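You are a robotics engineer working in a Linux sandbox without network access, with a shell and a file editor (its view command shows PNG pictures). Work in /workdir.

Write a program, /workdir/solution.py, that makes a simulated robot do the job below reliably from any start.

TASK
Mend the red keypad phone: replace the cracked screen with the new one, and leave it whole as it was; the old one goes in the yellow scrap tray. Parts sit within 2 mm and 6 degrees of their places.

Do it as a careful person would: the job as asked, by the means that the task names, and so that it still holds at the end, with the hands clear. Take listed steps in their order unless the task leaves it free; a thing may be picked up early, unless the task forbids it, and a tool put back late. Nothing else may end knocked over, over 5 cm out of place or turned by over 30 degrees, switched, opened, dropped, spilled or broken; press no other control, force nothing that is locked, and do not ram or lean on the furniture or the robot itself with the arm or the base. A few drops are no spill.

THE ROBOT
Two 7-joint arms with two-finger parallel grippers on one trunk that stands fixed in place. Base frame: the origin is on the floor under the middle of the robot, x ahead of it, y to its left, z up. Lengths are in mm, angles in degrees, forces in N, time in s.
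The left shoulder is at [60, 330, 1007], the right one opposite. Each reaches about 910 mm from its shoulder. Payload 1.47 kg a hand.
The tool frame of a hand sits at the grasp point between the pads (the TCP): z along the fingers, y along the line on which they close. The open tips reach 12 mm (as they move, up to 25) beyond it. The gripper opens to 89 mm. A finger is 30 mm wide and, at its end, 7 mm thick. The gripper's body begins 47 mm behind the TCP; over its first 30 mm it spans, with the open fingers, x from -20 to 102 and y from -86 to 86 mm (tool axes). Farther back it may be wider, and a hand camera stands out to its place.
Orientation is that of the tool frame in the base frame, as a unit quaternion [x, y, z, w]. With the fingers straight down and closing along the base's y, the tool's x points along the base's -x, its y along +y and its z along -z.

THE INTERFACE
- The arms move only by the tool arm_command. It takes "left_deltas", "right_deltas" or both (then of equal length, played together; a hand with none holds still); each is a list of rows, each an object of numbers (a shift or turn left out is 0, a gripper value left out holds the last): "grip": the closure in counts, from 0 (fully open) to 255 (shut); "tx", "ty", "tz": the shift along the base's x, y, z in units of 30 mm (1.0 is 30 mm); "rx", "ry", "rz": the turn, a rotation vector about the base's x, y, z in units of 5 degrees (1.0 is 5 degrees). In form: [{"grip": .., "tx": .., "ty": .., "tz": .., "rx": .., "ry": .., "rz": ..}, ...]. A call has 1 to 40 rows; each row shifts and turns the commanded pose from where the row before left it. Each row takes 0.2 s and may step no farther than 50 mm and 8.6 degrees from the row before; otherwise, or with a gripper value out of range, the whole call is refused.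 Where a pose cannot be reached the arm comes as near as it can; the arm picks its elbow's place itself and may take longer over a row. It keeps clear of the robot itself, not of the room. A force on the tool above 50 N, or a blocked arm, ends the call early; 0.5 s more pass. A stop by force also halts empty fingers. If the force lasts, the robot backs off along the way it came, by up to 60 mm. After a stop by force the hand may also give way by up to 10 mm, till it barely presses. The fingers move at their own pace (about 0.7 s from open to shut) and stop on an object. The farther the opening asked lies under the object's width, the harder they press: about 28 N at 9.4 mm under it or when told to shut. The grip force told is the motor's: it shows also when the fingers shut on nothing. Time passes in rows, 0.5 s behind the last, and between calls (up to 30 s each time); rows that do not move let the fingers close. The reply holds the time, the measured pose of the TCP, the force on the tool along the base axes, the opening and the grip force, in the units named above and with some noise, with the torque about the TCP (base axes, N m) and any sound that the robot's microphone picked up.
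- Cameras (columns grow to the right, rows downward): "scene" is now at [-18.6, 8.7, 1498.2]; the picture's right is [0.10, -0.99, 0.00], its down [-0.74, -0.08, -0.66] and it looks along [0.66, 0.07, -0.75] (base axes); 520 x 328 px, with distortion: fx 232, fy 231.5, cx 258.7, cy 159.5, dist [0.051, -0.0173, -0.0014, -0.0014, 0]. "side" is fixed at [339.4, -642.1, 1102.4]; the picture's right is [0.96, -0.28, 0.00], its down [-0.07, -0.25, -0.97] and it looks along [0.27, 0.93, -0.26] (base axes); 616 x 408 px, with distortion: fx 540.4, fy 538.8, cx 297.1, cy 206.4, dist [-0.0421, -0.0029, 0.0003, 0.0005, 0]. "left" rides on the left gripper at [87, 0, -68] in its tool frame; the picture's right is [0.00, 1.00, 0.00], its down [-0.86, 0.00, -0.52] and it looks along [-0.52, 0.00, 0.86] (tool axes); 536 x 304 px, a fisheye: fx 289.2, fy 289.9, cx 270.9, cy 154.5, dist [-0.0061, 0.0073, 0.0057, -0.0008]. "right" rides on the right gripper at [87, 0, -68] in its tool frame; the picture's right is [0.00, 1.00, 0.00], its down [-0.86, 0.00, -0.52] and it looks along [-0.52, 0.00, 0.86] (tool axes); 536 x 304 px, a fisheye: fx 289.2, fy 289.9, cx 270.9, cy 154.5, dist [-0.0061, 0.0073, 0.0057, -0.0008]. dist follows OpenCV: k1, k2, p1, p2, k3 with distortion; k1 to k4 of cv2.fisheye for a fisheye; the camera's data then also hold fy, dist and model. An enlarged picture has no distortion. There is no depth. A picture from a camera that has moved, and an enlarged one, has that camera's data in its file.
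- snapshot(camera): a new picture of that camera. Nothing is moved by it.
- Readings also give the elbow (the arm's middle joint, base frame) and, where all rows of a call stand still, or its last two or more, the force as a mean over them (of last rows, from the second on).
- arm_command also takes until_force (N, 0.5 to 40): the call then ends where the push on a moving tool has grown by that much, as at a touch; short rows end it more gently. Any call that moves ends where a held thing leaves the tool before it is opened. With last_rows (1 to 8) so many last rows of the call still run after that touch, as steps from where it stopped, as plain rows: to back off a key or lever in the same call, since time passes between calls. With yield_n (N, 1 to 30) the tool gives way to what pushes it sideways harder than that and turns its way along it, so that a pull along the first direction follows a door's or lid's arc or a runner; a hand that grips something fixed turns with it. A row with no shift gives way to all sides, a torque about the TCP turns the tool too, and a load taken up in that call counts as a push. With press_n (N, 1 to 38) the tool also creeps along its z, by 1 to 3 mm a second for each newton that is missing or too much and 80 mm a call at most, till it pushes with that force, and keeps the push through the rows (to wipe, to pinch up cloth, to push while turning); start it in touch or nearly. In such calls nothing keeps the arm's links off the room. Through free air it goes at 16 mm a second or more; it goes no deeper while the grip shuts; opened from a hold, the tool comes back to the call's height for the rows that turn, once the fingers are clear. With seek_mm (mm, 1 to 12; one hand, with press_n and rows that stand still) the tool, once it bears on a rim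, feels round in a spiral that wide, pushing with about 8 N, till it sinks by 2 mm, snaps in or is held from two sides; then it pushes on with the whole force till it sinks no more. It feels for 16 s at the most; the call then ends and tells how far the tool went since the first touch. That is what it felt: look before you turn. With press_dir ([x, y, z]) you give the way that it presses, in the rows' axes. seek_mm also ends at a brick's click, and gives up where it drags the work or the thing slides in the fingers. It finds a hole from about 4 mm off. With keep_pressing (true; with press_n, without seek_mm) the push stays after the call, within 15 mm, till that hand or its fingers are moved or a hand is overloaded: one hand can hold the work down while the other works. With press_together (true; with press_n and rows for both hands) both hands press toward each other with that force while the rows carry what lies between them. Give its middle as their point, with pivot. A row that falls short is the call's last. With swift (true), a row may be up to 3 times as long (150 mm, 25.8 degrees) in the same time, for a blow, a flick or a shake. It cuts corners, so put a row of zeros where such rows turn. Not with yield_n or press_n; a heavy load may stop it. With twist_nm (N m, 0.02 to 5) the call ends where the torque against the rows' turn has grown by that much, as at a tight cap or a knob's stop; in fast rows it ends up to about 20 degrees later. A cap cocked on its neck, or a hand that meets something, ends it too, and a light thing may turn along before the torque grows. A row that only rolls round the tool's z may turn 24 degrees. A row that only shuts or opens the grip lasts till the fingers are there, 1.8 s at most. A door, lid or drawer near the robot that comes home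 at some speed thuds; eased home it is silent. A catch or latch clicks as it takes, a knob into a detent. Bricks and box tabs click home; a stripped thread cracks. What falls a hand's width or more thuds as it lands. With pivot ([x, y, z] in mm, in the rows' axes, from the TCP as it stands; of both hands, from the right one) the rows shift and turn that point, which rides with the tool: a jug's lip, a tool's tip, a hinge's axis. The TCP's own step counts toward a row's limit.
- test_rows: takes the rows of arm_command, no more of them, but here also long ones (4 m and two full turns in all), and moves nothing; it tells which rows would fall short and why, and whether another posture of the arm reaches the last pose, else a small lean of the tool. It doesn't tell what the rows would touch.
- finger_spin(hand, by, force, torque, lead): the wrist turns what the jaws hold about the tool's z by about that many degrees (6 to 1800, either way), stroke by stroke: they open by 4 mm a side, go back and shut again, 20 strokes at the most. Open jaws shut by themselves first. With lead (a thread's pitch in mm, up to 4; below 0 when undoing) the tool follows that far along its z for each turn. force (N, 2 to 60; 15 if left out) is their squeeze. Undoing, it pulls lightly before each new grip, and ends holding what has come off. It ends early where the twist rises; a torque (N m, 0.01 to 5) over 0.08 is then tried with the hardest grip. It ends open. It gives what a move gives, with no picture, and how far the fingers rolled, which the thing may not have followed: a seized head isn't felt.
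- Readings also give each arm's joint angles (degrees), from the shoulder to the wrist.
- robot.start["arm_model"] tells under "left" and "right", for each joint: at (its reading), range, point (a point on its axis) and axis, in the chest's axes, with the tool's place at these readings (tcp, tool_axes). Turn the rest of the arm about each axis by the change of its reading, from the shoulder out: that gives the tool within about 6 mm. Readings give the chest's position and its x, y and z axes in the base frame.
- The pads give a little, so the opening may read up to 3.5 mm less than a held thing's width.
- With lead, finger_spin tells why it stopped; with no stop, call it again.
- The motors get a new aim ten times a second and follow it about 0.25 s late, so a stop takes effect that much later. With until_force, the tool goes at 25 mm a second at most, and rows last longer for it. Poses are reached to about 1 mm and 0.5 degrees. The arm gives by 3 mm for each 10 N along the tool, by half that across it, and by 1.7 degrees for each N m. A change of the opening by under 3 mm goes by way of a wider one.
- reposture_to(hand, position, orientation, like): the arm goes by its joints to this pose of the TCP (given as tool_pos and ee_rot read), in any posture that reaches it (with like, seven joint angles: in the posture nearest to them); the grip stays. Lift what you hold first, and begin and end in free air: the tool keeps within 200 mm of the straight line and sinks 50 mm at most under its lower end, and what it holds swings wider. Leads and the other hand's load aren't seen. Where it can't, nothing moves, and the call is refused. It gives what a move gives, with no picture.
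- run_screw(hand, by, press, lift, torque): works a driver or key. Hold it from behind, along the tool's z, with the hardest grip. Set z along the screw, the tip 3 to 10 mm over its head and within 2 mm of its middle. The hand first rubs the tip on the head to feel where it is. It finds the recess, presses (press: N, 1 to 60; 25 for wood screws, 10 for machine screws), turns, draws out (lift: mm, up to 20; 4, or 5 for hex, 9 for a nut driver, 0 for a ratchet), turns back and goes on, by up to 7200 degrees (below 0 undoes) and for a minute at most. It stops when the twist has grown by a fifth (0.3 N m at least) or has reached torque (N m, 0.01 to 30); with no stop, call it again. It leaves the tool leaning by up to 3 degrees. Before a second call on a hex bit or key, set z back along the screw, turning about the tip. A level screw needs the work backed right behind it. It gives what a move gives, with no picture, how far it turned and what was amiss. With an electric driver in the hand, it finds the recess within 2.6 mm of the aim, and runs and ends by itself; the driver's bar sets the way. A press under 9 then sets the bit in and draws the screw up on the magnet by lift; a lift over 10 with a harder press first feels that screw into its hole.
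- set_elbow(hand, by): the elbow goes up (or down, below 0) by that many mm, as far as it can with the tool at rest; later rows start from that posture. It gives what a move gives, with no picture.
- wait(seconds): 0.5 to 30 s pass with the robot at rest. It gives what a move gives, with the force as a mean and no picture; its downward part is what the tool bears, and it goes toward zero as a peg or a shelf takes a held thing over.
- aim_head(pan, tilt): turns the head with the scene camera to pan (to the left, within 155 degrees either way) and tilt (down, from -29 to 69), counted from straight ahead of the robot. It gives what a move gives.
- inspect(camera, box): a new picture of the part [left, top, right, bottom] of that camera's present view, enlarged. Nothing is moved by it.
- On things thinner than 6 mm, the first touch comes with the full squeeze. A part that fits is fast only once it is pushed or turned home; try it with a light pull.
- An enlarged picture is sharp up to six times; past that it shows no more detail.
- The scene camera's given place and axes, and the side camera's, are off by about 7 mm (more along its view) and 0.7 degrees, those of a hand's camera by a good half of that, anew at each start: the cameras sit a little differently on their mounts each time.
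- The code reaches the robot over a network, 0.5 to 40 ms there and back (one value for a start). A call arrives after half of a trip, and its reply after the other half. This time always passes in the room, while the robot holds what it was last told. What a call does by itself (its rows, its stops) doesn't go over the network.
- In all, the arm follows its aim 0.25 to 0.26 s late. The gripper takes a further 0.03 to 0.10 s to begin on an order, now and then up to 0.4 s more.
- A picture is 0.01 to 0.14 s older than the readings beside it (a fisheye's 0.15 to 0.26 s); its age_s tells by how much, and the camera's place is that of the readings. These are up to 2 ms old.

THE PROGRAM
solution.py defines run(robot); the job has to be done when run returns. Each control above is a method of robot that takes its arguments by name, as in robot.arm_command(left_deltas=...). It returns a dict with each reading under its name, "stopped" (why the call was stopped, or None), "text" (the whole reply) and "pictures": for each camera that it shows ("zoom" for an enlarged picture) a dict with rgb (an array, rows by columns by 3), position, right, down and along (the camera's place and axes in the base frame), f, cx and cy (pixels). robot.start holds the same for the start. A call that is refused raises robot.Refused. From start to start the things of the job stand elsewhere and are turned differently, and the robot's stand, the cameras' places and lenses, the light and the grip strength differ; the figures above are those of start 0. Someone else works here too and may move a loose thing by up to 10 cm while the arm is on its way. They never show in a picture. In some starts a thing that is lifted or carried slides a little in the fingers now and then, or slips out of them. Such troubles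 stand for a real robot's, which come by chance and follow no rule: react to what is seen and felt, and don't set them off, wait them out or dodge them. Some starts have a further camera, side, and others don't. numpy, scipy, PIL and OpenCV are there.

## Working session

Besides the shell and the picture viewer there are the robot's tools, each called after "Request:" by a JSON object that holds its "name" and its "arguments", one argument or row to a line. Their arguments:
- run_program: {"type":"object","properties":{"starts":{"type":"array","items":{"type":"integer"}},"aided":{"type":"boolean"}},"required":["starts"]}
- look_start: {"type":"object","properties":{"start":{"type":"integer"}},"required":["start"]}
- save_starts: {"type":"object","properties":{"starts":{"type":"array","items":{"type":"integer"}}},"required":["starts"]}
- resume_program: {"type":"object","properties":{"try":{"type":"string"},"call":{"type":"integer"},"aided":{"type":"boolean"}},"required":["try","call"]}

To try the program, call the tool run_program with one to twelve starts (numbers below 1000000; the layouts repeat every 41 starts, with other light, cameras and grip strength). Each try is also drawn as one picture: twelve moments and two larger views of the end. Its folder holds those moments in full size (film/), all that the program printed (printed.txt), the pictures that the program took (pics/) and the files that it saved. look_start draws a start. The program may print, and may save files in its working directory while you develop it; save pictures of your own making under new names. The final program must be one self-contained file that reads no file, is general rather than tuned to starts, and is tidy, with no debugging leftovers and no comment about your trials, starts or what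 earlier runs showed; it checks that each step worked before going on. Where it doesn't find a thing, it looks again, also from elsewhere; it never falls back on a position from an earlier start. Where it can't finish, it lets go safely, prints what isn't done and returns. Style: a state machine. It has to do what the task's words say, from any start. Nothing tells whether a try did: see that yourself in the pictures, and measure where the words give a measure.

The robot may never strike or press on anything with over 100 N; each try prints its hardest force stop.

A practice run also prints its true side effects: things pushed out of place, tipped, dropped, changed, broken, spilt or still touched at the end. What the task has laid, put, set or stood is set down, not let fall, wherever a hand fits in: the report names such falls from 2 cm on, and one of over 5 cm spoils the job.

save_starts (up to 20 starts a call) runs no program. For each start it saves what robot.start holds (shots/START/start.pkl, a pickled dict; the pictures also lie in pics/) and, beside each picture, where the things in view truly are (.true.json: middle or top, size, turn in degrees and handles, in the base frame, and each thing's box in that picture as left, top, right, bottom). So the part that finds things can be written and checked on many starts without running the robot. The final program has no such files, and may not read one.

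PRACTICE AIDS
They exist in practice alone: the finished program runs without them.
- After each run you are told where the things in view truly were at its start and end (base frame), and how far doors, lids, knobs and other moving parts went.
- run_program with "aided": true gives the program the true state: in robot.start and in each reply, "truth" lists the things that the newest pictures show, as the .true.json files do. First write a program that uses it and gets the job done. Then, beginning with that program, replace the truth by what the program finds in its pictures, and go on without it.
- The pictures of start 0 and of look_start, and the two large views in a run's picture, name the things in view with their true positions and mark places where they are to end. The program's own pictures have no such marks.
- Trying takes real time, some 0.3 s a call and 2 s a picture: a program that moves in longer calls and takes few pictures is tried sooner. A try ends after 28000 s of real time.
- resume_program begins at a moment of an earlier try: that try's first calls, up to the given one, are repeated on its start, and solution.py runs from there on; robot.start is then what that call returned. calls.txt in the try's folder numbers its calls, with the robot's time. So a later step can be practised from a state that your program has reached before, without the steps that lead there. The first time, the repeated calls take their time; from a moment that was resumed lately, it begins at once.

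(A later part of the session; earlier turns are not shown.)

```bash
cd /workdir && sed -n 1,520p dev/main.py
```

```text
"""Mends the keypad phone: takes it apart, swaps the screen and closes it again.

The left hand does the work. Its camera is calibrated on the phone's fixture and learns each
part's look while the part still sits in the phone. With that look the part is later found
on the bench, measured in the fingers and checked in its seat.

Lengths are in mm, angles in degrees, forces in N. The phone's frame has its origin on the
bench under the phone's middle and x toward the lens; a part's frame has the same axes, with
its origin in the middle of the part's underside.
"""
from dataclasses import dataclass, field
from itertools import product

import cv2
import numpy as np
from scipy.optimize import least_squares
from scipy.spatial.transform import Rotation

BENCH_GUESS = 740.0     # usual bench height; only starts the search, the true one is measured
RES = 5.0               # pixels per mm of the stored looks
TOUCH = 2.5             # force that counts as a touch
SNAP_PUSH = 14.0        # force that sends a snap fit home
SNAP_PULL = 2.5         # light pull that a closed snap fit withstands
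SQUEEZE = 10.0          # how far under a part's width the fingers are told to close
CLEARANCE = 8.0         # a carried part's gap over the highest thing in its way
TRAY_RIM, TRAY_FLOOR, TRAY_INSIDE = 25.0, 4.0, 100.0
FIXTURE = (150.0, 100.0)
MOST_TRIES = 12         # grasps allowed for one step


class GiveUp(Exception):
    """The job cannot be finished; the message tells why."""


# ------------------------------------------------------------------------------- geometry

def turn(x=0.0, y=0.0, z=0.0):
    return Rotation.from_rotvec(np.radians([x, y, z]))


def hand_down(yaw=0.0, lean=0.0):
    """Fingers down. At yaw 0 the camera is on the far side; lean swings the fingers toward it."""
    return turn(z=yaw) * turn(y=-lean) * turn(x=180)


def tip_reach(opening):
    """How far the fingertips stand beyond the TCP at this opening."""
    return float(np.interp(opening, [0, 19, 33, 44, 54, 65, 75, 89],
                           [24.6, 25.2, 24.7, 23.6, 22.3, 20.1, 17.4, 12.2]))


class Pose:
    """A rigid frame: position p and rotation r."""

    def __init__(self, p=(0, 0, 0), r=None):
        self.p = np.array(p, float)
        self.r = Rotation.identity() if r is None else r

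    def __mul__(self, other):
        return Pose(self.apply(other.p), self.r * other.r)

    def inv(self):
        return Pose(-self.r.inv().apply(self.p), self.r.inv())

    def apply(self, points):
        return np.asarray(points, float) @ self.r.as_matrix().T + self.p

    def step(self, x=0.0, y=0.0, z=0.0, rx=0.0, ry=0.0, rz=0.0):
        """This frame shifted and turned along its own axes."""
        return self * Pose((x, y, z), turn(rx, ry, rz))

    def raised(self, dz):
        return Pose(self.p + (0, 0, dz), self.r)

    def at_height(self, z):
        return self.raised(z - self.p[2])

    def level(self):
        return Pose(self.p, turn(z=self.yaw))

    def offset(self, other):
        """The step that leads from this frame to the other."""
        between = self.inv() * other
        return np.r_[between.p, np.degrees(between.r.as_rotvec())]

    @property
    def yaw(self):
        x, y, _ = self.r.apply([1, 0, 0])
        return float(np.degrees(np.arctan2(y, x)))


def outline(pose, size, z=0.0):
    """The corners of a rectangle that lies in the frame at height z."""
    return pose.apply([(a * size[0] / 2, b * size[1] / 2, z)
                       for a, b in ((1, 1), (1, -1), (-1, -1), (-1, 1))])


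# --------------------------------------------------------------------------------- models

@dataclass
class Grip:
    """A way to hold a part; tip is where the fingertips' lowest edge goes, in its frame."""
    tip: tuple
    width: float
    opening: float
    yaw: float = 0.0
    lean: float = 0.0

    @property
    def tool(self):
        r = hand_down(self.yaw, self.lean)
        edge = (-15 * np.sign(self.lean), 0, tip_reach(self.width))
        return Pose(self.tip - r.apply(edge), r)

    @property
    def place(self):
        return self.tip, self.width

    def reversed(self):
        return Grip(self.tip, self.width, self.opening, self.yaw + 180, -self.lean)


@dataclass
class Mark:
    """A small patch of a thing's look, at a known point of its frame."""
    point: np.ndarray
    look: np.ndarray


@dataclass(eq=False)
class Thing:
    """Something that is found by its face, a top view that lies at face_z in its frame."""
    name: str
    size: tuple
    face_z: float
    face: np.ndarray = None
    marks: list = field(default_factory=list)
    pose: Pose = None


@dataclass(eq=False)
class Part(Thing):
    """A part of the phone. It is seated with the first of its grips only."""
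    seat: tuple = (0, 0, 0)     # its place in the phone's frame
    grips: tuple = ()
    areas: tuple = ()           # (x, y, z, length, width) of flat areas that bear marks
    lead: float = 0.0           # height over the seat from which it can touch the phone
    snaps: bool = False
    latched: bool = False


def sketch(size, ground, *boxes):
    """Paints rounded boxes (x, y, length, width, radius, colour) on a plain ground."""
    x, y = np.meshgrid(*[(np.arange(int(s * RES)) - (int(s * RES) - 1) / 2) / RES for s in size],
                       indexing="ij")
    image = np.ones(x.shape + (3,)) * ground
    for cx, cy, length, width, radius, colour in boxes:
        dx, dy = abs(x - cx) - length / 2 + radius, abs(y - cy) - width / 2 + radius
        outside = np.hypot(dx.clip(0), dy.clip(0)) + np.maximum(dx, dy).clip(max=0) - radius
        image += np.clip(0.5 - outside / 0.35, 0, 1)[..., None] * (colour - image)
    return image.astype(np.float32)


def cut_mark(face, point, side):
    centre = [(face.shape[k] - 1) / 2 + point[k] * RES for k in (1, 0)]
    return Mark(np.array(point, float), cv2.getRectSubPix(face, (int(side * RES),) * 2, centre))


BLUE, RED, YELLOW = (110, 170, 210), (200, 55, 50), (225, 195, 35)
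BLACK, STEEL, WHITE = (40, 42, 45), (180, 190, 195), (225, 232, 235)


def phone_model():
    """The closed phone in its fixture, marked by its lens, its speaker and four screws."""
    screws = list(product((-42, 42), (-36, 36)))
    face = sketch((170, 116), BLUE, (0, 0, *FIXTURE, 6, STEEL),
                  *[(x, y * 0.95, 16, 14, 1, BLACK) for x, y in screws], (0, 0, 125, 59, 10, RED),
                  (42, 0, 10.8, 10.8, 5.4, (75, 80, 85)), (42, 0, 8.4, 8.4, 4.2, (25, 28, 32)),
                  (42, 0, 3.4, 3.4, 1.7, (50, 58, 100)),
                  *[(25.2 + 2.4 * k, 0, 1.0, 16, 0, BLACK) for k in range(-2, 3)])
    screw = sketch((8.6, 8.6), BLACK, (0, 0, 6.8, 6.8, 3.4, WHITE),
                   (0, 0, 4.6, 0.5, 0, BLACK), (0, 0, 0.5, 4.6, 0, BLACK))
    top = 37.3
    marks = [cut_mark(face, (42, 0, top), 14), cut_mark(face, (25.2, 0, top), 20)]
    return Thing("phone", (170, 116), 20.0, face,
                 marks + [Mark(np.array([x, y, 18.4]), screw) for x, y in screws])


def tray_model():
    return Thing("scrap tray", (110, 110), 16.0,
                 sketch((134, 134), BLUE, (0, 0, 110, 110, 10, YELLOW)))


def screen_model(name):
    """A screen goes in held by its ends, with the hand leaning so that only a corner of each
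    fingertip dips between the posts of the shell."""
    return Part(name, (44, 36, 5), 4.9, seat=(23, 0, 16), lead=6,
                grips=(Grip((0, 8, 0.8), 44, 51, -90, 15), Grip((0, 0, 0.8), 36, 44)),
                areas=((0, 0, 4.9, 34, 24),))


def new_screen_model():
    """The new screen is known by its green label and its orange ribbon."""
    part = screen_model("new screen")
    part.face = sketch((42, 34), WHITE, (14, 0, 4.4, 24, 0, (160, 166, 172)),
                       (0, 0, 11.4, 20, 1.6, (70, 190, 105)), (0, 0, 4.4, 15, 0, (160, 215, 180)),
                       (-17, 0, 11, 18, 0, (215, 130, 55)), (-13.3, 0, 2.3, 13.4, 0, (240, 215, 135)))
    part.marks = [cut_mark(part.face, (x, y, 4.9), 5.6)
                  for x, y in product((5.4, -5.4), (-10, 10))]
    part.marks += [cut_mark(part.face, (-12.5, y, 4.9), 8) for y in (-8, 8)]
    return part


def layer_models():
    """The parts over the screen, from the outside in."""
    def along(z, width, opening):
        return tuple(Grip((x, 0, z), width, opening) for x in (0, 25, -25))

    return [
        Part("cover", (125, 59, 18.3), 18.3, seat=(0, 0, 19), lead=15, snaps=True,
             grips=along(5, 59, 74), areas=((33, 0, 18.3, 32, 20),)),
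        Part("battery", (52, 34, 6), 6, seat=(-14, 0, 29), lead=7,
             grips=(Grip((0, 0, 2), 34, 44), Grip((0, 0, 2), 52, 60, -90)),
             areas=((12, 0, 6, 18, 24), (-9, 0, 6, 22, 24))),
        Part("inner frame", (120, 54, 16), 14, seat=(0, 0, 17), lead=12, snaps=True,
             grips=along(5.5, 54, 68), areas=((32, 0, 16, 32, 26), (-14, 0, 12, 34, 24))),
        Part("board", (110, 44, 5), 2.5, seat=(0, 0, 22), lead=8,
             grips=(Grip((7, -2, 1.8), 26, 35), Grip((12, -2, 1.8), 26, 38), Grip((0, 0, -2), 44, 52)),
             areas=((11, -2, 4.9, 20, 16), (41, -8, 1.6, 16, 16), (-39, 0, 1.6, 8, 24))),
    ]


# --------------------------------------------------------------------------------- vision

class View:
    """An enlarged (distortion-free) picture with the pose of its camera."""

    def __init__(self, picture, camera, hand=None):
        self.camera, self.hand = camera, hand
        self.lens = np.array([[picture["f"], 0, picture["cx"]],
                              [0, picture.get("fy", picture["f"]), picture["cy"]], [0, 0, 1]])
        self.blurred = {0: np.asarray(picture["rgb"], np.float32)}

    def flatten(self, plane, shape, res):
        """The picture as it falls on the plane: rows along its x, columns along its y."""
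        local = self.camera.inv() * plane
        axes = local.r.as_matrix() / res
        corner = local.p - axes[:, :2] @ ((np.array(shape[:2]) - 1) / 2)
        blur = int(self.lens[0, 0] / np.linalg.norm(local.p) / res / 1.4)
        if blur not in self.blurred:
            self.blurred[blur] = cv2.GaussianBlur(self.blurred[0], (0, 0), 0.7 * blur)
        return cv2.warpPerspective(
            self.blurred[blur], self.lens @ np.c_[axes[:, 1], axes[:, 0], corner],
            (int(shape[1]), int(shape[0])), flags=cv2.INTER_CUBIC | cv2.WARP_INVERSE_MAP,
            borderValue=(90, 90, 90))

    def match(self, plane, look, res, search, by_colour=False):
        """Slides a look over the plane; gives the best score and the plane shifted there."""
        margin = int(np.ceil(search * res))
        seen = self.flatten(plane, np.add(look.shape[:2], 2 * margin), res)
        if by_colour:
            scores = cv2.matchTemplate(seen.reshape(len(seen), -1), look.reshape(len(look), -1),
                                       cv2.TM_CCOEFF_NORMED)[:, ::3]
        else:
            scores = cv2.matchTemplate(seen, look, cv2.TM_CCOEFF_NORMED)
        i, j = np.unravel_index(np.argmax(scores[1:-1, 1:-1]), np.subtract(scores.shape, 2))
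        shift = []
        for k, (low, mid, high) in ((i, scores[i:i + 3, j + 1]), (j, scores[i + 1, j:j + 3])):
            between = np.clip((high - low) / max(4 * mid - 2 * low - 2 * high, 1e-6), -1, 1)
            shift.append((k + 1 + between - margin) / res)
        return float(scores[i + 1, j + 1]), plane.step(*shift)


def scan(view, thing, guesses, search, res=1.0):
    """Tries a thing's face around each guessed pose; gives (score, pose), the best first."""
    shape = [int(round(n * res / RES)) for n in thing.face.shape[1::-1]]
    face = cv2.resize(thing.face, shape, interpolation=cv2.INTER_AREA)
    hits = [view.match(guess.step(z=thing.face_z), face, res, search, True) for guess in guesses]
    return sorted(((score, plane.step(z=-thing.face_z)) for score, plane in hits),
                  key=lambda hit: -hit[0])


def sight(view, marks, pose, search):
    """The marks that show near where the pose puts them: their numbers and camera rays."""
    numbers, rays = [], []
    for number, mark in enumerate(marks):
        score, plane = view.match(pose.step(*mark.point), mark.look, RES, search)
        if score > 0.72:
            ray = view.camera.inv().apply(plane.p)
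            numbers.append(number)
            rays.append(ray / np.linalg.norm(ray))
    return numbers, np.reshape(rays, (-1, 3))


def ray_gaps(camera, rays, points):
    """By how much each of a camera's rays misses its point."""
    return np.cross(rays, camera.inv().apply(points))[:, :2]


def fit(thing, guess, views, search, slack=(20,) * 6):
    """The pose that lays a thing's marks on what the views show, or None if they don't show it.

    slack tells how far the pose is expected to be from the guess along each of its six steps.
    """
    points = np.array([mark.point for mark in thing.marks])
    step = np.zeros(6)
    for attempt, near in enumerate((2.5, 2.0, 1.0)):
        pose = guess.step(*step)
        seen = [(view, *sight(view, thing.marks, pose if attempt == 2 else
                              scan(view, thing, [pose], search, 2.0)[0][1], near)) for view in views]

        def gaps(step):
            return [ray_gaps(view.camera, rays, guess.step(*step).apply(points[numbers]))
                    for view, numbers, rays in seen]

        step = least_squares(lambda s: np.r_[np.concatenate(gaps(s)).ravel(), 0.1 * s / slack],
                             step, loss="soft_l1", f_scale=0.15).x
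    agreeing = min(np.sum(np.linalg.norm(gap, axis=1) < 0.6) for gap in gaps(step))
    return guess.step(*step) if agreeing >= max(3, 0.45 * len(points)) else None


def learn_look(part, pose, views):
    """Takes a part's face and marks from views of it at a known pose."""
    first = views[0]
    part.face = first.flatten(pose.step(z=part.face_z), (np.array(part.size[:2]) - 3) * RES, RES)
    part.marks = []
    for *middle, length, width in part.areas:
        area = first.flatten(pose.step(*middle), (length * RES, width * RES), RES).mean(axis=2)
        corners = cv2.goodFeaturesToTrack(area, 8, 0.06, 6 * RES, blockSize=13)
        for column, row in [] if corners is None else corners[:, 0]:
            point = np.add(middle, (row / RES - length / 2, column / RES - width / 2, 0))
            mark = Mark(point, first.flatten(pose.step(*point), (9 * RES, 9 * RES), RES))
            rays = [sight(view, [mark], pose, 2.0)[1] for view in views]
            if all(len(ray) for ray in rays):
                found = least_squares(lambda p: np.append(
                    [ray_gaps(v.camera, ray, pose.apply([p])) for v, ray in zip(views, rays)],
                    p[2] - middle[2]), point)
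                if np.abs(found.fun).max() < 0.6:
                    part.marks.append(Mark(found.x, mark.look))


def calibrate(phone, views, mount):
    """Finds the camera's true mount on the hand and the phone's pose together, or None."""
    points = np.array([mark.point for mark in phone.marks])
    x = np.zeros(10 + points.size)

    def unpack(x):
        pose = phone.pose.step(*x[6:9], rz=x[9])
        return mount.step(*x[:6]), pose, pose.apply(points + x[10:].reshape(-1, 3))

    def gaps(x):
        camera, _, places = unpack(x)
        return np.concatenate([ray_gaps(view.hand * camera, rays, places[numbers])
                               for view, numbers, rays in seen])

    slack = np.r_[5, 5, 5, 1, 1, 1, 30, 30, 30, 10, np.full(points.size, 0.2)]
    lens = phone.marks[0]
    for attempt, near in enumerate((3.0, 8.0, 4.0, 1.2)):
        camera, pose, _ = unpack(x)
        seen = []
        for view in views:
            view.camera = view.hand * camera
            start = pose if attempt else view.match(
                pose.step(*lens.point), lens.look, RES, 25)[1].step(*-lens.point)
            seen.append((view, *sight(view, phone.marks, start, near)))
        x = least_squares(lambda x: np.r_[gaps(x).ravel(), 0.1 * x / slack], x,
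                          loss="soft_l1", f_scale=0.15).x
    agreeing = np.sum(np.linalg.norm(gaps(x), axis=1) < 0.5)
    return unpack(x)[:2] if agreeing >= 3 * len(views) else None


def bare_bench(image):
    """Where a top view of the work area shows nothing but the bench."""
    logs = np.log(cv2.GaussianBlur(image, (0, 0), 1.5).clip(5))
    tint = logs - logs.mean(axis=2, keepdims=True)
    return np.linalg.norm(tint - np.median(tint, axis=(0, 1)), axis=2) < 0.17


def camera_pose(picture):
    axes = np.array([picture["right"], picture["down"], picture["along"]], float).T
    return Pose(picture["position"], Rotation.from_matrix(axes))


# ------------------------------------------------------------------------------------ arm

class Arm:
    """One arm with its gripper and its camera."""

    UPPER_ARM, FOREARM, HAND, WRIST_OFFSET = 297.7, 351.2, 246.8, 76.0
    ELBOW_IN = -22.0    # angle of the third joint

    def __init__(self, robot, side):
        self.robot, self.side = robot, side
        self.model = robot.start["arm_model"][side]
        self.chest = Pose(robot.start["chest position"],
                          Rotation.from_matrix(np.transpose(robot.start["chest axes"])))
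        self.shoulder = self.chest.apply(self.model["point"][0])
        self.note(robot.start)
        self.aim = self.pose
        self.optics = robot.start["pictures"][side]
        self.drawn_mount = self.mount = self.pose.inv() * camera_pose(self.optics)

    def note(self, reply):
        side = self.side
        self.pose = Pose(reply[side + "_tool_pos"], Rotation.from_quat(reply[side + "_ee_rot"]))
        self.width, self.squeeze = reply[side + "_width"], reply[side + "_gripper_force"]
        self.joints = reply[side + "_joint angles"]
        self.stopped, self.text = reply["stopped"], reply["text"]

    def rows(self, start, goal, stride):
        """Equal rows between two poses; a wide turn goes the way that the wrist allows."""
        if abs(goal.yaw - start.yaw) > 150:
            middle = Pose((start.p + goal.p) / 2, hand_down((start.yaw + goal.yaw) / 2))
            return self.rows(start, middle, stride) + self.rows(middle, goal, stride)
        shift, twist = goal.p - start.p, np.degrees((goal.r * start.r.inv()).as_rotvec())
        count = max(1, int(np.ceil(max(np.linalg.norm(shift) / stride, np.linalg.norm(twist) / 8))))
        row = zip(("tx", "ty", "tz", "rx", "ry", "rz"), np.r_[shift / 30, twist / 5] / count)
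        return [{key: float(value) for key, value in row}] * count

    def play(self, rows, **options):
        """Runs rows; False if they were cut short."""
        for first in range(0, len(rows), 40):
            self.note(self.robot.arm_command(**{self.side + "_deltas": rows[first:first + 40]},
                                             **options))
            if self.stopped or "out of reach" in self.text:
                self.aim = self.pose
                return False
        return True

    def move(self, goal, stride=35.0, **options):
        """Goes straight to a pose; False if stopped. A link that brushes something is drawn in."""
        for _ in range(2):
            rows = self.rows(self.aim, goal, stride)
            self.aim = goal
            arrived = self.play(rows, **options)
            if "leant on" not in self.text:
                return arrived
            self.take_posture(self.pose.raised(40))
        raise GiveUp("something is in the arm's way")

    def rise(self, distance, stride=10.0, **options):
        return self.move(self.aim.raised(distance), stride, **options)

    def feel(self, goal, force=TOUCH, stride=1.0):
        """Goes on till the push has grown by the force twice in one place; True if it has."""
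        for attempt in range(8):
            before = self.pose
            if self.move(goal, stride, until_force=force):
                return False
            if attempt and before.offset(self.pose)[2] < 0.7:
                break
        return True

    def feel_down(self, distance, force=TOUCH, stride=1.0):
        return self.feel(self.aim.raised(-distance), force, stride)

    def align(self, goal):
        """Moves to a nearby pose and takes out what the joints' friction leaves."""
        self.move(goal, 4.0)
        for _ in range(5):
            shift, twist = goal.p - self.pose.p, (goal.r * self.pose.r.inv()).as_rotvec()
            if np.all(np.abs(shift) < (0.35, 0.35, 1.0)) and np.linalg.norm(twist) < np.radians(0.35):
                return
            nudge = Pose(goal.p + 0.6 * shift, Rotation.from_rotvec(0.6 * twist) * goal.r)
            if not self.play(self.rows(goal, nudge, 4.0)):
                return

    def can_reach(self, goal):
        reply = self.robot.test_rows(**{self.side + "_deltas": self.rows(self.aim, goal, 1000.0)})
        return "short" not in reply["text"]

    def set_opening(self, opening):
        self.play([{"grip": int(round(255 * (1 - opening / 89)))}])

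    def holds(self, width):
        return abs(self.width - width) < 3.5 and self.squeeze > 4

    def tool_at(self, joints):
        """Where these joint angles put the tool."""
        model, pose = self.model, self.chest
        for angle, at, point, axis in zip(joints, model["at"], model["point"], model["axis"]):
            r = turn(*np.multiply(axis, angle - at))
            pose = pose * Pose(point - r.apply(point), r)
        return pose * Pose(model["tcp"], Rotation.from_matrix(np.transpose(model["tool_axes"])))

    def take_posture(self, goal):
        """Changes to a posture with the elbow drawn in, away from what stands at the side."""
        x, y, _ = goal.p - self.shoulder
        bearing = np.degrees(np.arctan2(-y, x))
        joints = least_squares(
            lambda q: np.append(goal.offset(self.tool_at(q)), q[2] - self.ELBOW_IN),
            [bearing + 20, 30, self.ELBOW_IN, 100, 12, 50, bearing + goal.yaw]).x
        self.note(self.robot.reposture_to(hand=self.side, position=goal.p.tolist(),
                                          orientation=goal.r.as_quat().tolist(), like=joints.tolist()))
        self.aim = self.pose

    @property
    def elbow_strays(self):
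        return abs(self.joints[2] - self.ELBOW_IN) > 28

    def strain(self, goal):
        """Zero if the pose is well in reach and keeps the elbow ahead of the shoulder."""
        x, y, up = goal.apply([0, 0, -self.HAND]) - self.shoulder
        out = np.hypot(x, y) - self.WRIST_OFFSET
        span = np.hypot(out, up)
        cosine = (self.UPPER_ARM ** 2 + span ** 2 - self.FOREARM ** 2) / (2 * self.UPPER_ARM * span)
        elevation = np.degrees(np.arctan2(up, out) + np.arccos(np.clip(cosine, -1, 1)))
        return max(0, span - (self.UPPER_ARM + self.FOREARM - 20), elevation - 76)

    def facing(self, point, distance, yaw=0.0, lean=0.0):
        """A hand pose that shows a point well clear of the fingers, from that distance.

        It is tipped forward or back as far as it takes to ease the strain.
        """
        slant = np.radians(22)
        ahead = self.mount.p + distance * np.array([-np.sin(slant), 0, np.cos(slant)])
        turns = [turn(y=tip) * hand_down(yaw, lean) for tip in sorted(range(-30, 23, 2), key=abs)]
        return min((Pose(point - r.apply(ahead), r) for r in turns), key=self.strain)

    def picture(self, points):
```

```bash
cd /workdir && sed -n 520,1052p dev/main.py
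```

```text
    def picture(self, points):
        """A view of these points, taken once the hand has come to rest."""
        self.note(self.robot.wait(seconds=0.5))
        local = (self.pose * self.mount).inv().apply(points)
        radius = np.hypot(local[:, 0], local[:, 1]).clip(1e-6)
        scale = self.optics["f"] * np.arctan2(radius, local[:, 2]) / radius
        pixels = local[:, :2] * scale[:, None] + (self.optics["cx"], self.optics["cy"])
        size = np.array(self.optics["rgb"].shape[1::-1])
        low = np.clip(pixels.min(axis=0), 0, size - 60)
        high = np.clip(pixels.max(axis=0), low + 60, size)
        reply = self.robot.inspect(camera=self.side, box=[int(v) for v in (*low, *high)])
        picture = reply["pictures"]["zoom"]
        hand = Pose(self.pose.p, camera_pose(picture).r * self.drawn_mount.r.inv())
        return View(picture, hand * self.mount, hand)


# ------------------------------------------------------------------------------------ job

class Job:
    """The state machine. Each state is a method that returns the next one."""

    AREA, AREA_MIDDLE = (350, 560), (-95, 0)    # the bench around the phone, in the phone's frame
    SURVEY_SHIFTS = ((0, 0), (-30, -120), (-30, 80), (60, 0))

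    def __init__(self, robot):
        self.robot = robot
        self.arm = Arm(robot, "left")
        self.phone, self.tray = phone_model(), tray_model()
        layers, old, new = layer_models(), screen_model("cracked screen"), new_screen_model()
        self.parts = [*layers, old, new]
        self.steps = ([(part, "bench") for part in layers] + [(old, "tray")]
                      + [(part, "phone") for part in (new, *reversed(layers))])
        self.done = 0
        self.tries = [0] * len(self.steps)
        self.failed_grips = []
        self.overview = self.bare = None    # the last view of the work area, and its free bench
        self.views = []                     # the last views of the part in work
        self.grip = self.held = None        # how it is held, and its pose in the tool's frame
        self.hold_known = False             # whether the camera has confirmed that pose
        self.doubt_last_step = False

    def run(self):
        state = self.find_phone
        try:
            while state:
                state = state()
        except (GiveUp, self.robot.Refused) as reason:
            self.give_up(reason)

    @property
    def part(self):
        return self.steps[self.done][0]

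    @property
    def goal(self):
        return self.steps[self.done][1]

    @property
    def bench(self):
        return self.phone.pose.p[2]

    @property
    def seat(self):
        return self.phone.pose.step(*self.part.seat)

    # ----- states: getting ready

    def find_phone(self):
        """Clears the right arm away and looks for the phone with the head."""
        idle = Arm(self.robot, "right")
        idle.move(Pose((380, -330, 1100), idle.pose.r))
        guesses = [Pose((650, 200, BENCH_GUESS), turn(z=yaw)) for yaw in range(-90, 90, 10)]
        height, width = self.robot.start["pictures"]["scene"]["rgb"].shape[:2]
        box = [width // 4, height // 6, 3 * width // 4, 5 * height // 6]
        for pan, hand_y in ((16, None), (16, 340), (0, 340), (32, -20)):
            if hand_y is not None:
                self.arm.take_posture(Pose((500, hand_y, 1120), hand_down()))
            self.robot.aim_head(pan=pan, tilt=47)
            picture = self.robot.inspect(camera="scene", box=box)["pictures"]["zoom"]
            score, pose = scan(View(picture, camera_pose(picture)), self.phone, guesses, 400, 0.4)[0]
            if score > 0.55:
                self.phone.pose = pose
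                return self.measure_phone
        raise GiveUp("the phone is not to be seen")

    def measure_phone(self):
        """Looks at the phone from several sides, which also calibrates the hand camera."""
        arm, phone = self.arm, self.phone
        arm.take_posture(arm.facing(phone.pose.p, 340, lean=10))
        for _ in range(3):
            self.travel(arm.facing(phone.pose.raised(phone.face_z).p, 280, lean=10))
            view = arm.picture(outline(phone.pose, (240, 200), phone.face_z))
            guesses = [phone.pose.step(rz=yaw) for yaw in range(-12, 13, 3)]
            phone.pose = scan(view, phone, guesses, 60)[0][1]
            views = []
            for aside, yaw, lean in ((0, 60, 8), (0, 0, -12), (0, -90, 15), (0, -45, 0),
                                     (-60, 0, 16), (60, 0, 16)):
                self.travel(arm.facing(phone.pose.p + (0, aside, 30), 200, yaw, lean))
                views.append(arm.picture(outline(phone.pose, (130, 110), 30)))
            found = calibrate(phone, views, arm.drawn_mount)
            if found:
                arm.mount, phone.pose = found
                print(f"phone found at {np.round(phone.pose.p, 1)}")
                self.survey()
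                return self.look
            phone.pose = phone.pose.step(rz=180)
        raise GiveUp("the phone could not be measured")

    # ----- states: one step

    def look(self):
        """Finds the step's part, and either ticks the step off or goes to grasp the part."""
        part = self.part
        if not part.marks:
            return self.learn
        if part.pose is None or not self.locate(part.pose):
            return self.search
        return self.judge

    def learn(self):
        """Learns the look of the part that has just been laid bare."""
        part = self.part
        part.pose = self.seat
        for lean in (10, 18, 2):
            self.views = [self.view_part(part.pose, 0, -8), *self.view_pair(part.pose, lean)][::-1]
            learn_look(part, part.pose, self.views)
            if len(part.marks) >= 4:
                return self.judge
        raise GiveUp(f"the {part.name} does not show in the phone")

    def search(self):
        """Looks over the whole work area for the part, if need be from other places too."""
        part = self.part
        for shift in self.SURVEY_SHIFTS:
            self.survey(*shift)
            middle = self.phone.pose.step(*self.AREA_MIDDLE)
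            guesses = [middle.step(z=z, rz=yaw) for z, yaw in product((2, 25), range(0, 360, 10))]
            tried = []
            for _, pose in scan(self.overview, part, guesses, 330, 0.6):
                if len(tried) < 3 and self.in_area(pose) and not any(
                        np.all(np.abs(pose.offset(other)[[0, 1, 5]]) < (25, 25, 45)) for other in tried):
                    tried.append(pose)
                    if self.locate(pose):
                        return self.judge
        raise GiveUp(f"the {part.name} is not to be seen")

    def judge(self):
        """Goes on to the next step if the part lies where this one wants it."""
        if self.has_arrived():
            print(f"{self.part.name}: {'on' if self.goal == 'bench' else 'in'} the {self.goal}")
            self.failed_grips = []
            self.done += 1
            return self.look if self.done < len(self.steps) else self.finish
        self.tries[self.done] += 1
        if self.tries[self.done] > MOST_TRIES:
            raise GiveUp(f"the {self.part.name} could not be brought to the {self.goal}")
        return self.grasp

    def grasp(self):
        """Closes the fingers on the part, after a last look from just above it and at it."""
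        arm, part = self.arm, self.part
        grip = self.choose_grip()
        arm.set_opening(grip.opening)
        self.travel(part.pose.step(z=part.size[2] + 25) * grip.tool)
        pose = fit(part, part.pose, [*self.views, self.part_picture(part.pose)], 5)
        if pose is None:
            print(f"{part.name}: no longer where it was")
            return self.look
        part.pose = pose
        goal = pose * grip.tool
        near = pose.step(z=part.size[2] + 3) * grip.tool
        if not arm.feel(near, TOUCH + 1, 4.0):
            arm.align(near)
            arm.feel(pose.step(z=(pose.inv() * near).p[2] - (pose.inv() * arm.pose).p[2]) * grip.tool)
        still_there = fit(part, pose, [self.part_picture(pose)], 4, (1,) * 6)
        if still_there is None or np.abs(pose.offset(still_there)[:2]).max() > 2.5:
            print(f"{part.name}: no longer where it was")
        elif (pose.inv() * arm.pose).p[2] - (pose.inv() * goal).p[2] > 2.5:
            print(f"{part.name}: the fingers found no room")
            self.failed_grips.append(grip.place)
        else:
            arm.set_opening(grip.width - SQUEEZE)
            if arm.holds(grip.width):
                self.grip, self.held = grip, grip.tool.inv()
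                return self.lift
            print(f"{part.name}: the fingers did not take hold")
            self.failed_grips.append(grip.place)
            arm.set_opening(grip.opening)
        arm.rise(30)
        return self.look

    def lift(self):
        """Draws the part straight up, which also opens a snap fit, and turns it level."""
        arm = self.arm
        self.part.latched = False
        self.failed_grips = []
        arm.rise(max(12, self.carry_height() - self.lowest_point()), 2.5)
        if not self.check_hold():
            return self.recover
        if self.goal == "tray":
            return self.scrap
        if self.goal == "phone" and self.grip is self.part.grips[0]:
            return self.insert
        return self.set_down

    def set_down(self):
        """Lays the part on a free spot of the bench."""
        arm = self.arm
        for _ in range(3):
            spot = self.free_spot()
            if not self.carry(spot):
                return self.recover
            if self.lower_to(self.bench):
                break
            self.mark_taken(self.bare, spot, self.part.size)
            arm.rise(self.carry_height() - self.lowest_point())
        return self.release

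    def scrap(self):
        """Lays the part in the tray, which it keeps in sight on the way."""
        arm, tray = self.arm, self.tray
        if tray.pose is None:
            return self.set_down
        for _ in range(4):
            if not self.carry(self.tray_spot()):
                return self.recover
            before = tray.pose
            view = arm.picture(outline(before, (260, 260), TRAY_RIM))
            if not self.find_tray(view, before, 110, 0.35):
                break
            if np.abs(before.offset(tray.pose)[:2]).max() < 8:
                if self.lower_to(self.bench + TRAY_FLOOR):
                    return self.release
                arm.rise(self.carry_height() - self.lowest_point())
        tray.pose = None
        return self.set_down

    def insert(self):
        """Sets the part into its seat by what the camera shows of it in the fingers."""
        arm, part, seat = self.arm, self.part, self.seat
        if not self.carry(seat):
            return self.recover
        for _ in range(4):
            if not self.held_well():
                print(f"{part.name}: sits askew in the fingers")
                break
            goal = seat * self.held.inv()
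            arm.align(goal.raised(part.lead))
            arm.feel_down(arm.pose.p[2] - goal.p[2] + 4)
            if not self.check_hold():
                return self.recover
            if part.snaps and self.near_seat(part.pose, 3.0):
                part.latched = self.snap_home()
            if part.latched if part.snaps else self.near_seat(part.pose, 1.3):
                return self.release
            print(f"{part.name}: did not go home")
            arm.rise(max(6, seat.p[2] + part.lead + 3 - self.lowest_point()), 2.5)
            if not self.check_hold():
                return self.recover
        else:
            self.doubt_last_step = self.steps[self.done - 1][1] == "phone"
        arm.rise(max(0, self.carry_height() - self.lowest_point()))
        return self.set_down

    def release(self):
        """Opens the fingers. If the part would not go home, the one under it is checked next."""
        arm = self.arm
        self.part.pose = arm.pose * self.held
        arm.set_opening(self.grip.opening)
        self.grip = self.held = None
        arm.rise(12, 3.0)
        if self.doubt_last_step:
            self.doubt_last_step = False
            self.done -= 1
        return self.look

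    def recover(self):
        """The part has left the fingers: it will lie somewhere under them."""
        print(f"{self.part.name}: slipped out of the fingers")
        self.part.pose = (self.arm.pose * self.held).level().at_height(self.bench)
        self.grip = self.held = None
        self.arm.rise(20, 5.0)
        return self.look

    def finish(self):
        self.withdraw()
        print("the phone is mended")

    def give_up(self, reason):
        """Lets go safely and tells what is left to do."""
        print(f"giving up: {reason}")
        for part, goal in self.steps[self.done:]:
            print(f"not done: {part.name} to the {goal}")
        try:
            if self.grip:
                self.arm.feel_down(self.lowest_point() - self.bench + 5, stride=2.0)
                self.release()
            self.withdraw()
        except (GiveUp, self.robot.Refused) as obstacle:
            print(f"the hand could not be withdrawn: {obstacle}")

    # ----- looking

    @staticmethod
    def along_ray(view, pose, dz):
        """The pose slid up by dz along the line of sight."""
        ray = view.camera.p - pose.p
        return Pose(pose.p + ray * dz / ray[2], pose.r)

    def in_area(self, pose):
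        local = self.phone.pose.inv().apply(pose.p)[:2] - self.AREA_MIDDLE
        return np.all(np.abs(local) < np.divide(self.AREA, 2) + 15)

    def survey(self, x=0, y=0):
        """Takes a view of the whole work area; notes the free bench and the tray."""
        arm = self.arm
        middle = self.phone.pose.step(*self.AREA_MIDDLE)
        self.travel(arm.facing(middle.step(x, y).p, 470, lean=16))
        self.overview = arm.picture(outline(middle, self.AREA))
        self.bare = bare_bench(self.overview.flatten(middle, self.AREA, 1.0))
        self.find_tray(self.overview, middle, 330, 0.5)

    def find_tray(self, view, around, search, least_score):
        guesses = [around.level().at_height(self.bench).step(rz=yaw) for yaw in range(0, 90, 6)]
        score, pose = scan(view, self.tray, guesses, search, 0.5)[0]
        self.tray.pose = pose if score > least_score else None
        return self.tray.pose is not None

    def part_picture(self, pose, margin=16):
        return self.arm.picture(outline(pose, np.add(self.part.size[:2], margin), self.part.face_z))

    def view_part(self, pose, aside, lean, margin=16):
        middle = pose.apply([0, 0, self.part.face_z])
        self.travel(self.arm.facing(middle + (0, aside, 0), 180, lean=lean))
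        return self.part_picture(pose, margin)

    def side_steps(self, pose):
        """Two sideways shifts for a pair of views, kept toward the phone's line."""
        inward = np.clip(0.4 * (self.phone.pose.p[1] - pose.p[1]), -38, 38)
        return sorted((inward - 38, inward + 38), key=abs)

    def view_pair(self, pose, lean):
        return [self.view_part(pose, aside, lean) for aside in self.side_steps(pose)[::-1]]

    def locate(self, rough):
        """Measures the part's pose from two views, if it lies near the rough one."""
        part = self.part
        first, second = self.side_steps(rough)
        view = self.view_part(rough, first, 10, 60)
        tilts = [(0, 0)] + [(17 * np.cos(a), 17 * np.sin(a)) for a in np.arange(8) * np.pi / 4]
        heights = {rough.p[2]} | {self.bench + z for z in (2, 14, 26, 38)}
        guesses = [self.along_ray(view, rough.level(), z - rough.p[2]).step(rz=yaw)
                   for z, yaw in product(heights, range(-30, 31, 6))]
        pose = scan(view, part, guesses, 35)[0][1]
        guesses = [self.along_ray(view, pose, dz).step(rx=rx, ry=ry).step(rz=yaw)
                   for (rx, ry), yaw, dz in product(tilts, (-4, 0, 4), (-6, 0, 6))]
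        pose = fit(part, scan(view, part, guesses, 6, 1.5)[0][1], [view], 4, (8,) * 6)
        if pose is None:
            return False
        self.views = [view, self.view_part(pose, second, 10, 30)]
        pose = fit(part, pose, self.views, 10)
        if pose is not None:
            part.pose = pose
        return pose is not None

    def near_seat(self, pose, gap):
        """Whether no corner of the part is more than gap over its place, nor much beside it."""
        size = self.part.size
        errors = np.abs(outline(pose, size) - outline(self.seat, size))
        return errors[:, :2].max() < 1.8 and errors[:, 2].max() < gap

    def has_arrived(self):
        part = self.part
        if self.goal == "phone":
            return (part.latched and self.near_seat(part.pose, 3.0) if part.snaps
                    else self.near_seat(part.pose, 1.2))
        corners = outline(part.pose, part.size)
        if self.goal == "bench":
            local = np.abs(self.phone.pose.inv().apply(corners))
            beside = (local[:, :2].min(axis=0) > np.divide(FIXTURE, 2)).any()
            return beside and corners[:, 2].max() < self.bench + 4
        for shift in self.SURVEY_SHIFTS:
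            self.survey(*shift)
            if self.tray.pose is not None:
                local = np.abs(self.tray.pose.inv().apply(corners)).max(axis=0)
                return np.all(local < (TRAY_INSIDE / 2 + 4, TRAY_INSIDE / 2 + 4, TRAY_RIM))
        raise GiveUp("the scrap tray is not to be seen")

    # ----- handling

    def travel(self, goal):
        """Moves the empty hand, over everything that lies on the bench."""
        arm = self.arm
        safe = self.bench + 85
        if arm.aim.p[2] < safe - 1:
            arm.move(arm.aim.at_height(safe), 15.0)
        over = goal.at_height(max(goal.p[2], safe))
        arm.move(over)
        if arm.elbow_strays:
            arm.move(goal.at_height(max(goal.p[2], safe + 35)))
            arm.take_posture(arm.aim)
            arm.move(over)
        if goal.p[2] < safe:
            arm.move(goal, 10.0)

    def withdraw(self):
        arm = self.arm
        arm.rise(40)
        if self.phone.pose is not None:
            self.travel(arm.facing(self.phone.pose.p, 400, lean=10))

    def choose_grip(self):
        """The first grip that suits how the part lies and has failed least."""
        part = self.part

        def cost(choice):
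            rank, grip = choice
            tool = part.pose * grip.tool
            slope = abs(tool.r.apply([0, 1, 0])[2])
            lowest = outline(tool.step(z=tip_reach(grip.width)), (30, grip.width))[:, 2].min()
            return (0.1 * rank + 0.4 * self.failed_grips.count(grip.place) + (slope > 0.2)
                    + 3 * (abs(tool.yaw) > 135) + 3 * (lowest < self.bench - 1))

        grips = [*part.grips, *(grip.reversed() for grip in part.grips)]
        for _, grip in sorted(enumerate(grips), key=cost):
            if self.arm.can_reach(part.pose * grip.tool):
                return grip
        raise GiveUp(f"the {part.name} lies out of reach")

    def lowest_point(self):
        return outline(self.arm.pose * self.held, self.part.size)[:, 2].min()

    def carry_height(self):
        """Low, but over the tray's rim and over all that is in the phone or in the way."""
        tops = [outline(part.pose, part.size, part.size[2])[:, 2].max()
                for part in self.parts if part is not self.part and part.pose is not None]
        tops += [self.bench + part.seat[2] + part.size[2]
                 for part in self.parts[self.parts.index(self.part) + 1:]]
        return max(self.bench + TRAY_RIM + 1, *tops) + CLEARANCE

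    def check_hold(self):
        """Measures how the part sits in the fingers now; False if it is gone."""
        arm, part = self.arm, self.part
        if not arm.holds(self.grip.width):
            return False
        view = self.part_picture(arm.pose * self.held, 24)
        if not arm.holds(self.grip.width):
            return False
        axes = np.abs(self.held.r.as_matrix().T)
        slack = np.r_[axes @ (10, 0.3, 10), axes @ (0.3, 10, 0.3)]
        pose = fit(part, view.hand * self.held, [view], 6, slack)
        if pose is None:
            pivot = view.hand.step(z=tip_reach(self.grip.width) - 3)
            guesses = [pivot.step(z=dz, ry=angle) * pivot.inv() * view.hand * self.held
                       for dz, angle in product((-3, 0, 3, 6), range(-36, 37, 6))]
            pose = fit(part, scan(view, part, guesses, 20, 1.5)[0][1], [view], 4, slack)
        self.hold_known = pose is not None
        if self.hold_known:
            self.held = view.hand.inv() * pose
        part.pose = view.hand * self.held
        return True

    def held_well(self):
        """Whether the fingers will clear the phone when the part is in its seat."""
        error = np.abs(self.grip.tool.offset(self.held.inv()))
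        return self.hold_known and error[4] < 4 and error[0] < (6 if self.part.snaps else 2.5)

    def carry(self, place):
        """Brings the part over a place, level; False if it is lost on the way."""
        arm = self.arm
        goal = place.at_height(self.carry_height()) * self.held.inv()
        if abs(goal.yaw) > 130:
            goal = place.at_height(self.carry_height()).step(
                rz=np.clip(goal.yaw, -130, 130) - goal.yaw) * self.held.inv()
        arm.move(goal, 20.0)
        return self.check_hold()

    def lower_to(self, z):
        """Lowers the part until it rests; False if that is well over the height z."""
        arm = self.arm
        arm.move((arm.aim * self.held).level() * self.held.inv(), 5.0)
        if not arm.feel_down(max(1, self.lowest_point() - z - 5), TOUCH + 1, 4.0):
            arm.feel_down(self.lowest_point() - z + 5)
        return self.lowest_point() - z < 3 or not self.hold_known

    def snap_home(self):
        """Presses the part home and tries it with a light pull."""
        arm = self.arm
        arm.feel_down(12, SNAP_PUSH)
        held_back = not arm.rise(4.5, 0.3, until_force=SNAP_PULL) and "pop" not in arm.text
        if held_back:
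            arm.feel_down(6, SNAP_PUSH / 2, 0.5)
        return held_back and arm.holds(self.grip.width)

    def mark_taken(self, bare, pose, size):
        middle = self.phone.pose.step(*self.AREA_MIDDLE)
        corners = middle.inv().apply(outline(pose, size))[:, :2] + np.divide(self.AREA, 2)
        taken = np.zeros(bare.shape, np.uint8)
        cv2.fillConvexPoly(taken, np.round(corners[:, ::-1]).astype(np.int32), 1)
        bare[taken > 0] = False

    def free_spot(self):
        """The nearest bare spot with room for the part and the fingers, away from the tray."""
        bare = self.bare.copy()
        self.mark_taken(bare, self.phone.pose, FIXTURE)
        if self.tray.pose is not None:
            self.mark_taken(bare, self.tray.pose, self.tray.size)
        for other in self.parts:
            if other is not self.part and other.pose is not None:
                self.mark_taken(bare, other.pose, other.size)
        length, width = self.part.size[:2]
        blocked = cv2.boxFilter(1 - bare.astype(np.float32), -1, (int(width + 48), int(length + 36)),
                                normalize=False, borderType=cv2.BORDER_REPLICATE)
        x, y = np.indices(bare.shape) + np.reshape(
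            np.subtract(self.AREA_MIDDLE, np.divide(self.AREA, 2)), (2, 1, 1))
        here = self.phone.pose.inv().apply(self.part.pose.p)
        cost = np.hypot(x - here[0], y - here[1]) + 4 * blocked + 1.5 * np.clip(60 - y, 0, None)
        cost[(x > -15) | (x < -240 + length / 2) | (np.abs(y) > 210)] = np.inf
        best = np.unravel_index(np.argmin(cost), cost.shape)
        return self.phone.pose.step(x[best], y[best])

    def tray_spot(self):
        """A place over the tray's middle, with the hand turned as little as its reach allows."""
        middle = Pose(self.tray.pose.p, self.phone.pose.r)
        for inward, yaw, tilt in ((0, 0, 0), (8, 25, 0), (12, 50, 0), (12, 50, 8), (14, 50, 16)):
            spot = middle.step(-inward, inward / 2).step(ry=-tilt).step(rz=yaw)
            if self.arm.can_reach(spot.at_height(self.carry_height()) * self.held.inv()):
                return spot
        raise GiveUp("the scrap tray is out of reach")


def run(robot):
    Job(robot).run()
```

```bash
cd /workdir && cat dev/dbg.py; echo ------; cat dev/off.py; echo -----; cat summ.py; ls runs/024_start7
```

```text
# ======== debugging wrapper (not part of the program)
import pickle, time, sys
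np.set_printoptions(precision=2, suppress=True, linewidth=200)
_REC = []
def _ps(p): return 'None' if p is None else '%s r%s' % (p.p, np.degrees(p.r.as_rotvec()))
_fit = fit
def fit(thing, guess, views, search, slack=(20,)*6):
    p = _fit(thing, guess, views, search, slack)
    print('    fit', sys._getframe(1).f_code.co_name, len(views), [v.n for v in views], _ps(p), '' if p is None else 'd %s' % guess.offset(p))
    return p
_scan = scan
def scan(view, thing, guesses, search, res=1.0):
    r = _scan(view, thing, guesses, search, res)
    if len(guesses) > 1: print('    scan', sys._getframe(1).f_code.co_name, thing.name, '%.2f' % r[0][0], _ps(r[0][1]))
    return r
_learn = learn_look
def learn_look(part, pose, views):
    _learn(part, pose, views); print('    learnt', part.name, len(part.marks), np.array([m.point[2] for m in part.marks]).round(1))
_cal = calibrate
def calibrate(phone, views, mount):
    r = _cal(phone, views, mount); print('    cal', r and (mount.offset(r[0]), _ps(r[1]))); return r
_pic = Arm.picture
def _picture(self, pts):
    v = _pic(self, pts); v.n = len(_REC)
    _REC.append(dict(rgb=v.blurred[0].astype(np.uint8), lens=v.lens, hp=v.hand.p, hq=v.hand.r.as_quat(), mp=self.mount.p, mq=self.mount.r.as_quat(), who=sys._getframe(1).f_code.co_name))
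    return v
Arm.picture = _picture
_note = Arm.note
_ST = dict(ey=-1e9, t=0, truth={})
def _n(self, r):
    _note(self, r); _ST['t'] = r.get('time_s', 0)
    for t in r.get('truth') or []:
        if isinstance(t, dict) and 'centre' in t: _ST['truth'][t['name']] = t
    if self.side == 'left' and _ST['t'] > 4: _ST['ey'] = max(_ST['ey'], r['left_elbow'][1]); _ST['j'] = r['left_joint angles']
    ex = [l[:170] for l in r['text'].split('\n') if not l.startswith(('left_', 'right_', 'time_s', 'chest', 'head', 'left joints allow', 'hardest press', 'stops so far', 'right joints allow', 'arm_model')) and l.strip()]
    ex = [('touch' if 'changed by as much' in l else l) for l in ex]
    if ex and _ST['t'] > 0: print('      ! t=%.1f' % _ST['t'], self.pose.p, 'F', r[self.side + '_contact_force'], 'w', self.width, ex)
Arm.note = _n
_cr = Arm.can_reach
def _can(self, goal):
    t = self.robot.test_rows(left_deltas=self.rows(self.aim, goal, 1000.0))['text']; r = _cr(self, goal)
    if not r or not _ST.get('cr'): print('    can_reach', r, t[:300])
    _ST['cr'] = 1; return r
Arm.can_reach = _can
_al = Arm.align
def _align(self, goal):
    _al(self, goal); print('    aligned', goal.offset(self.pose))
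Arm.align = _align
_tp = Arm.take_posture
def _take(self, goal):
    j = self.joints; _tp(self, goal); print('    posture', j, '->', self.joints)
Arm.take_posture = _take
_fd = Arm.feel_down
def _feel(self, distance, force=TOUCH, stride=1.0):
    z = self.pose.p[2]; r = _fd(self, distance, force, stride); print('    feel %.1f F%.1f went %.1f' % (distance, force, z - self.pose.p[2]), r); return r
Arm.feel_down = _feel
_so = Arm.set_opening
def _open(self, o):
    _so(self, o)
    if self.squeeze > 1 or abs(self.width - o) > 2 or sys._getframe(1).f_code.co_name == 'grasp' and o < self.width + 2 and _ST.get('o', 0) - o > 12: print('    opening %.0f -> w %.1f gf %.1f' % (o, self.width, self.squeeze), self.pose.p)
    _ST['o'] = o
Arm.set_opening = _open
_ch = Job.check_hold
def _check(self):
    r = _ch(self)
    if r: print('    hold', self.grip.tool.offset(self.held.inv()), 'w', self.arm.width, 'gf', self.arm.squeeze, 'seat', self.seat.offset(self.part.pose) if self.goal == 'phone' else '')
    return r
Job.check_hold = _check
def _wrap(name):
    f = getattr(Job, name)
    def g(self):
        print('== %s t=%.0f elbow_y<=%.0f' % (name, _ST['t'], _ST['ey']), _ST.get('j', '')); _ST['ey'] = -1e9
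        if name == 'judge': print('    pose', _ps(self.part.pose), 'seat', self.seat.offset(self.part.pose) if self.goal == 'phone' else '')
        if name == 'judge':
            for k, t in _ST['truth'].items():
                if k.endswith(self.part.name): print('    truth', k, t['centre'], t.get('yaw'), t.get('tilt'))
        return f(self)
    setattr(Job, name, g)
for _s in 'find_phone measure_phone look learn search judge grasp lift set_down scrap insert release recover finish'.split(): _wrap(_s)
_run = run
def run(robot):
    _ins = robot.inspect
    def ins(**k):
        r = _ins(**k)
        for t in r.get('truth') or []:
            if isinstance(t, dict) and 'centre' in t: _ST['truth'][t['name']] = t
        return r
    try: robot.inspect = ins
    except Exception as e: print('no wrap', e)
    t0 = time.time()
    try: _run(robot)
    finally: pickle.dump(_REC, open('rec.pkl', 'wb')); print('END', _ST['t'], len(_REC), 'real', round(time.time() - t0), 'cpu', round(time.process_time()))
------
import sys,pickle,numpy as np
sys.path.insert(0,'/workdir/dev')
from main import *
from PIL import Image
np.set_printoptions(precision=2,suppress=True,linewidth=200)
def load(run):
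    R=pickle.load(open('/workdir/runs/%s/rec.pkl'%run,'rb')); V=[]
    for r in R:
        hand=Pose(r['hp'],Rotation.from_quat(r['hq'])); m=Pose(r['mp'],Rotation.from_quat(r['mq']))
        L=r['lens']; v=View(dict(rgb=r['rgb'],f=L[0,0],fy=L[1,1],cx=L[0,2],cy=L[1,2]),hand*m,hand); v.who=r['who']; v.rgb=r['rgb']; V.append(v)
    return V
def mont(ims,cols=3,size=460,out='/workdir/m.png'):
    ims=[Image.fromarray(np.clip(i,0,255).astype(np.uint8)) for i in ims]
    ims=[im.resize((int(size*im.width/max(im.size)),int(size*im.height/max(im.size)))) for im in ims]
    M=Image.new('RGB',(cols*size,size*((len(ims)+cols-1)//cols)))
    for k,im in enumerate(ims): M.paste(im,((k%cols)*size,(k//cols)*size))
    M.save(out)
-----
import sys,re,glob
for d in sorted(x for a in sys.argv[1:] for x in glob.glob('runs/%s*'%a)):
    L=open(d+'/printed.txt').read().split('\n'); print('#####',d)
    ey=max([int(m) for l in L for m in re.findall(r'elbow_y<=(\d+)',l)] or [0]); st=''; out=[]
    for i,l in enumerate(L):
        if l.startswith('=='): st=' '.join(l.split()[1:3])
        elif not l.startswith(' ') and l.strip():
            out.append(l if re.search('in the (phone|tray)$|on the bench$',l) is None else '+'+l.split(':')[0].split()[-1])
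        elif 'None' in l and 'fit' in l: out.append('[%s %s]'%(st,l.strip()))
        elif '!' in l and re.search('leant|reach|blocked|force',l): out.append('[%s %s]'%(st,l.strip()[:200]))
        elif l.strip().startswith('hold'):
            v=[float(x) for x in re.findall(r'-?\d+\.?\d*',l.split(']')[0])]
            if max(map(abs,v))>1.5: out.append('[%s hold %s]'%(st,v))
        elif l.strip().startswith('learnt'): out.append('m'+re.search(r' (\d+) \[',l).group(1))
        elif l.strip().startswith('can_reach False'): out.append('[%s %s]'%(st,l.strip()[:120]))
    print('elbow',ey,'postures',sum('posture' in l for l in L),'|',' | '.join(out))
calls.txt
film
film.png
pics
printed.txt
rec.pkl
solution.py
```

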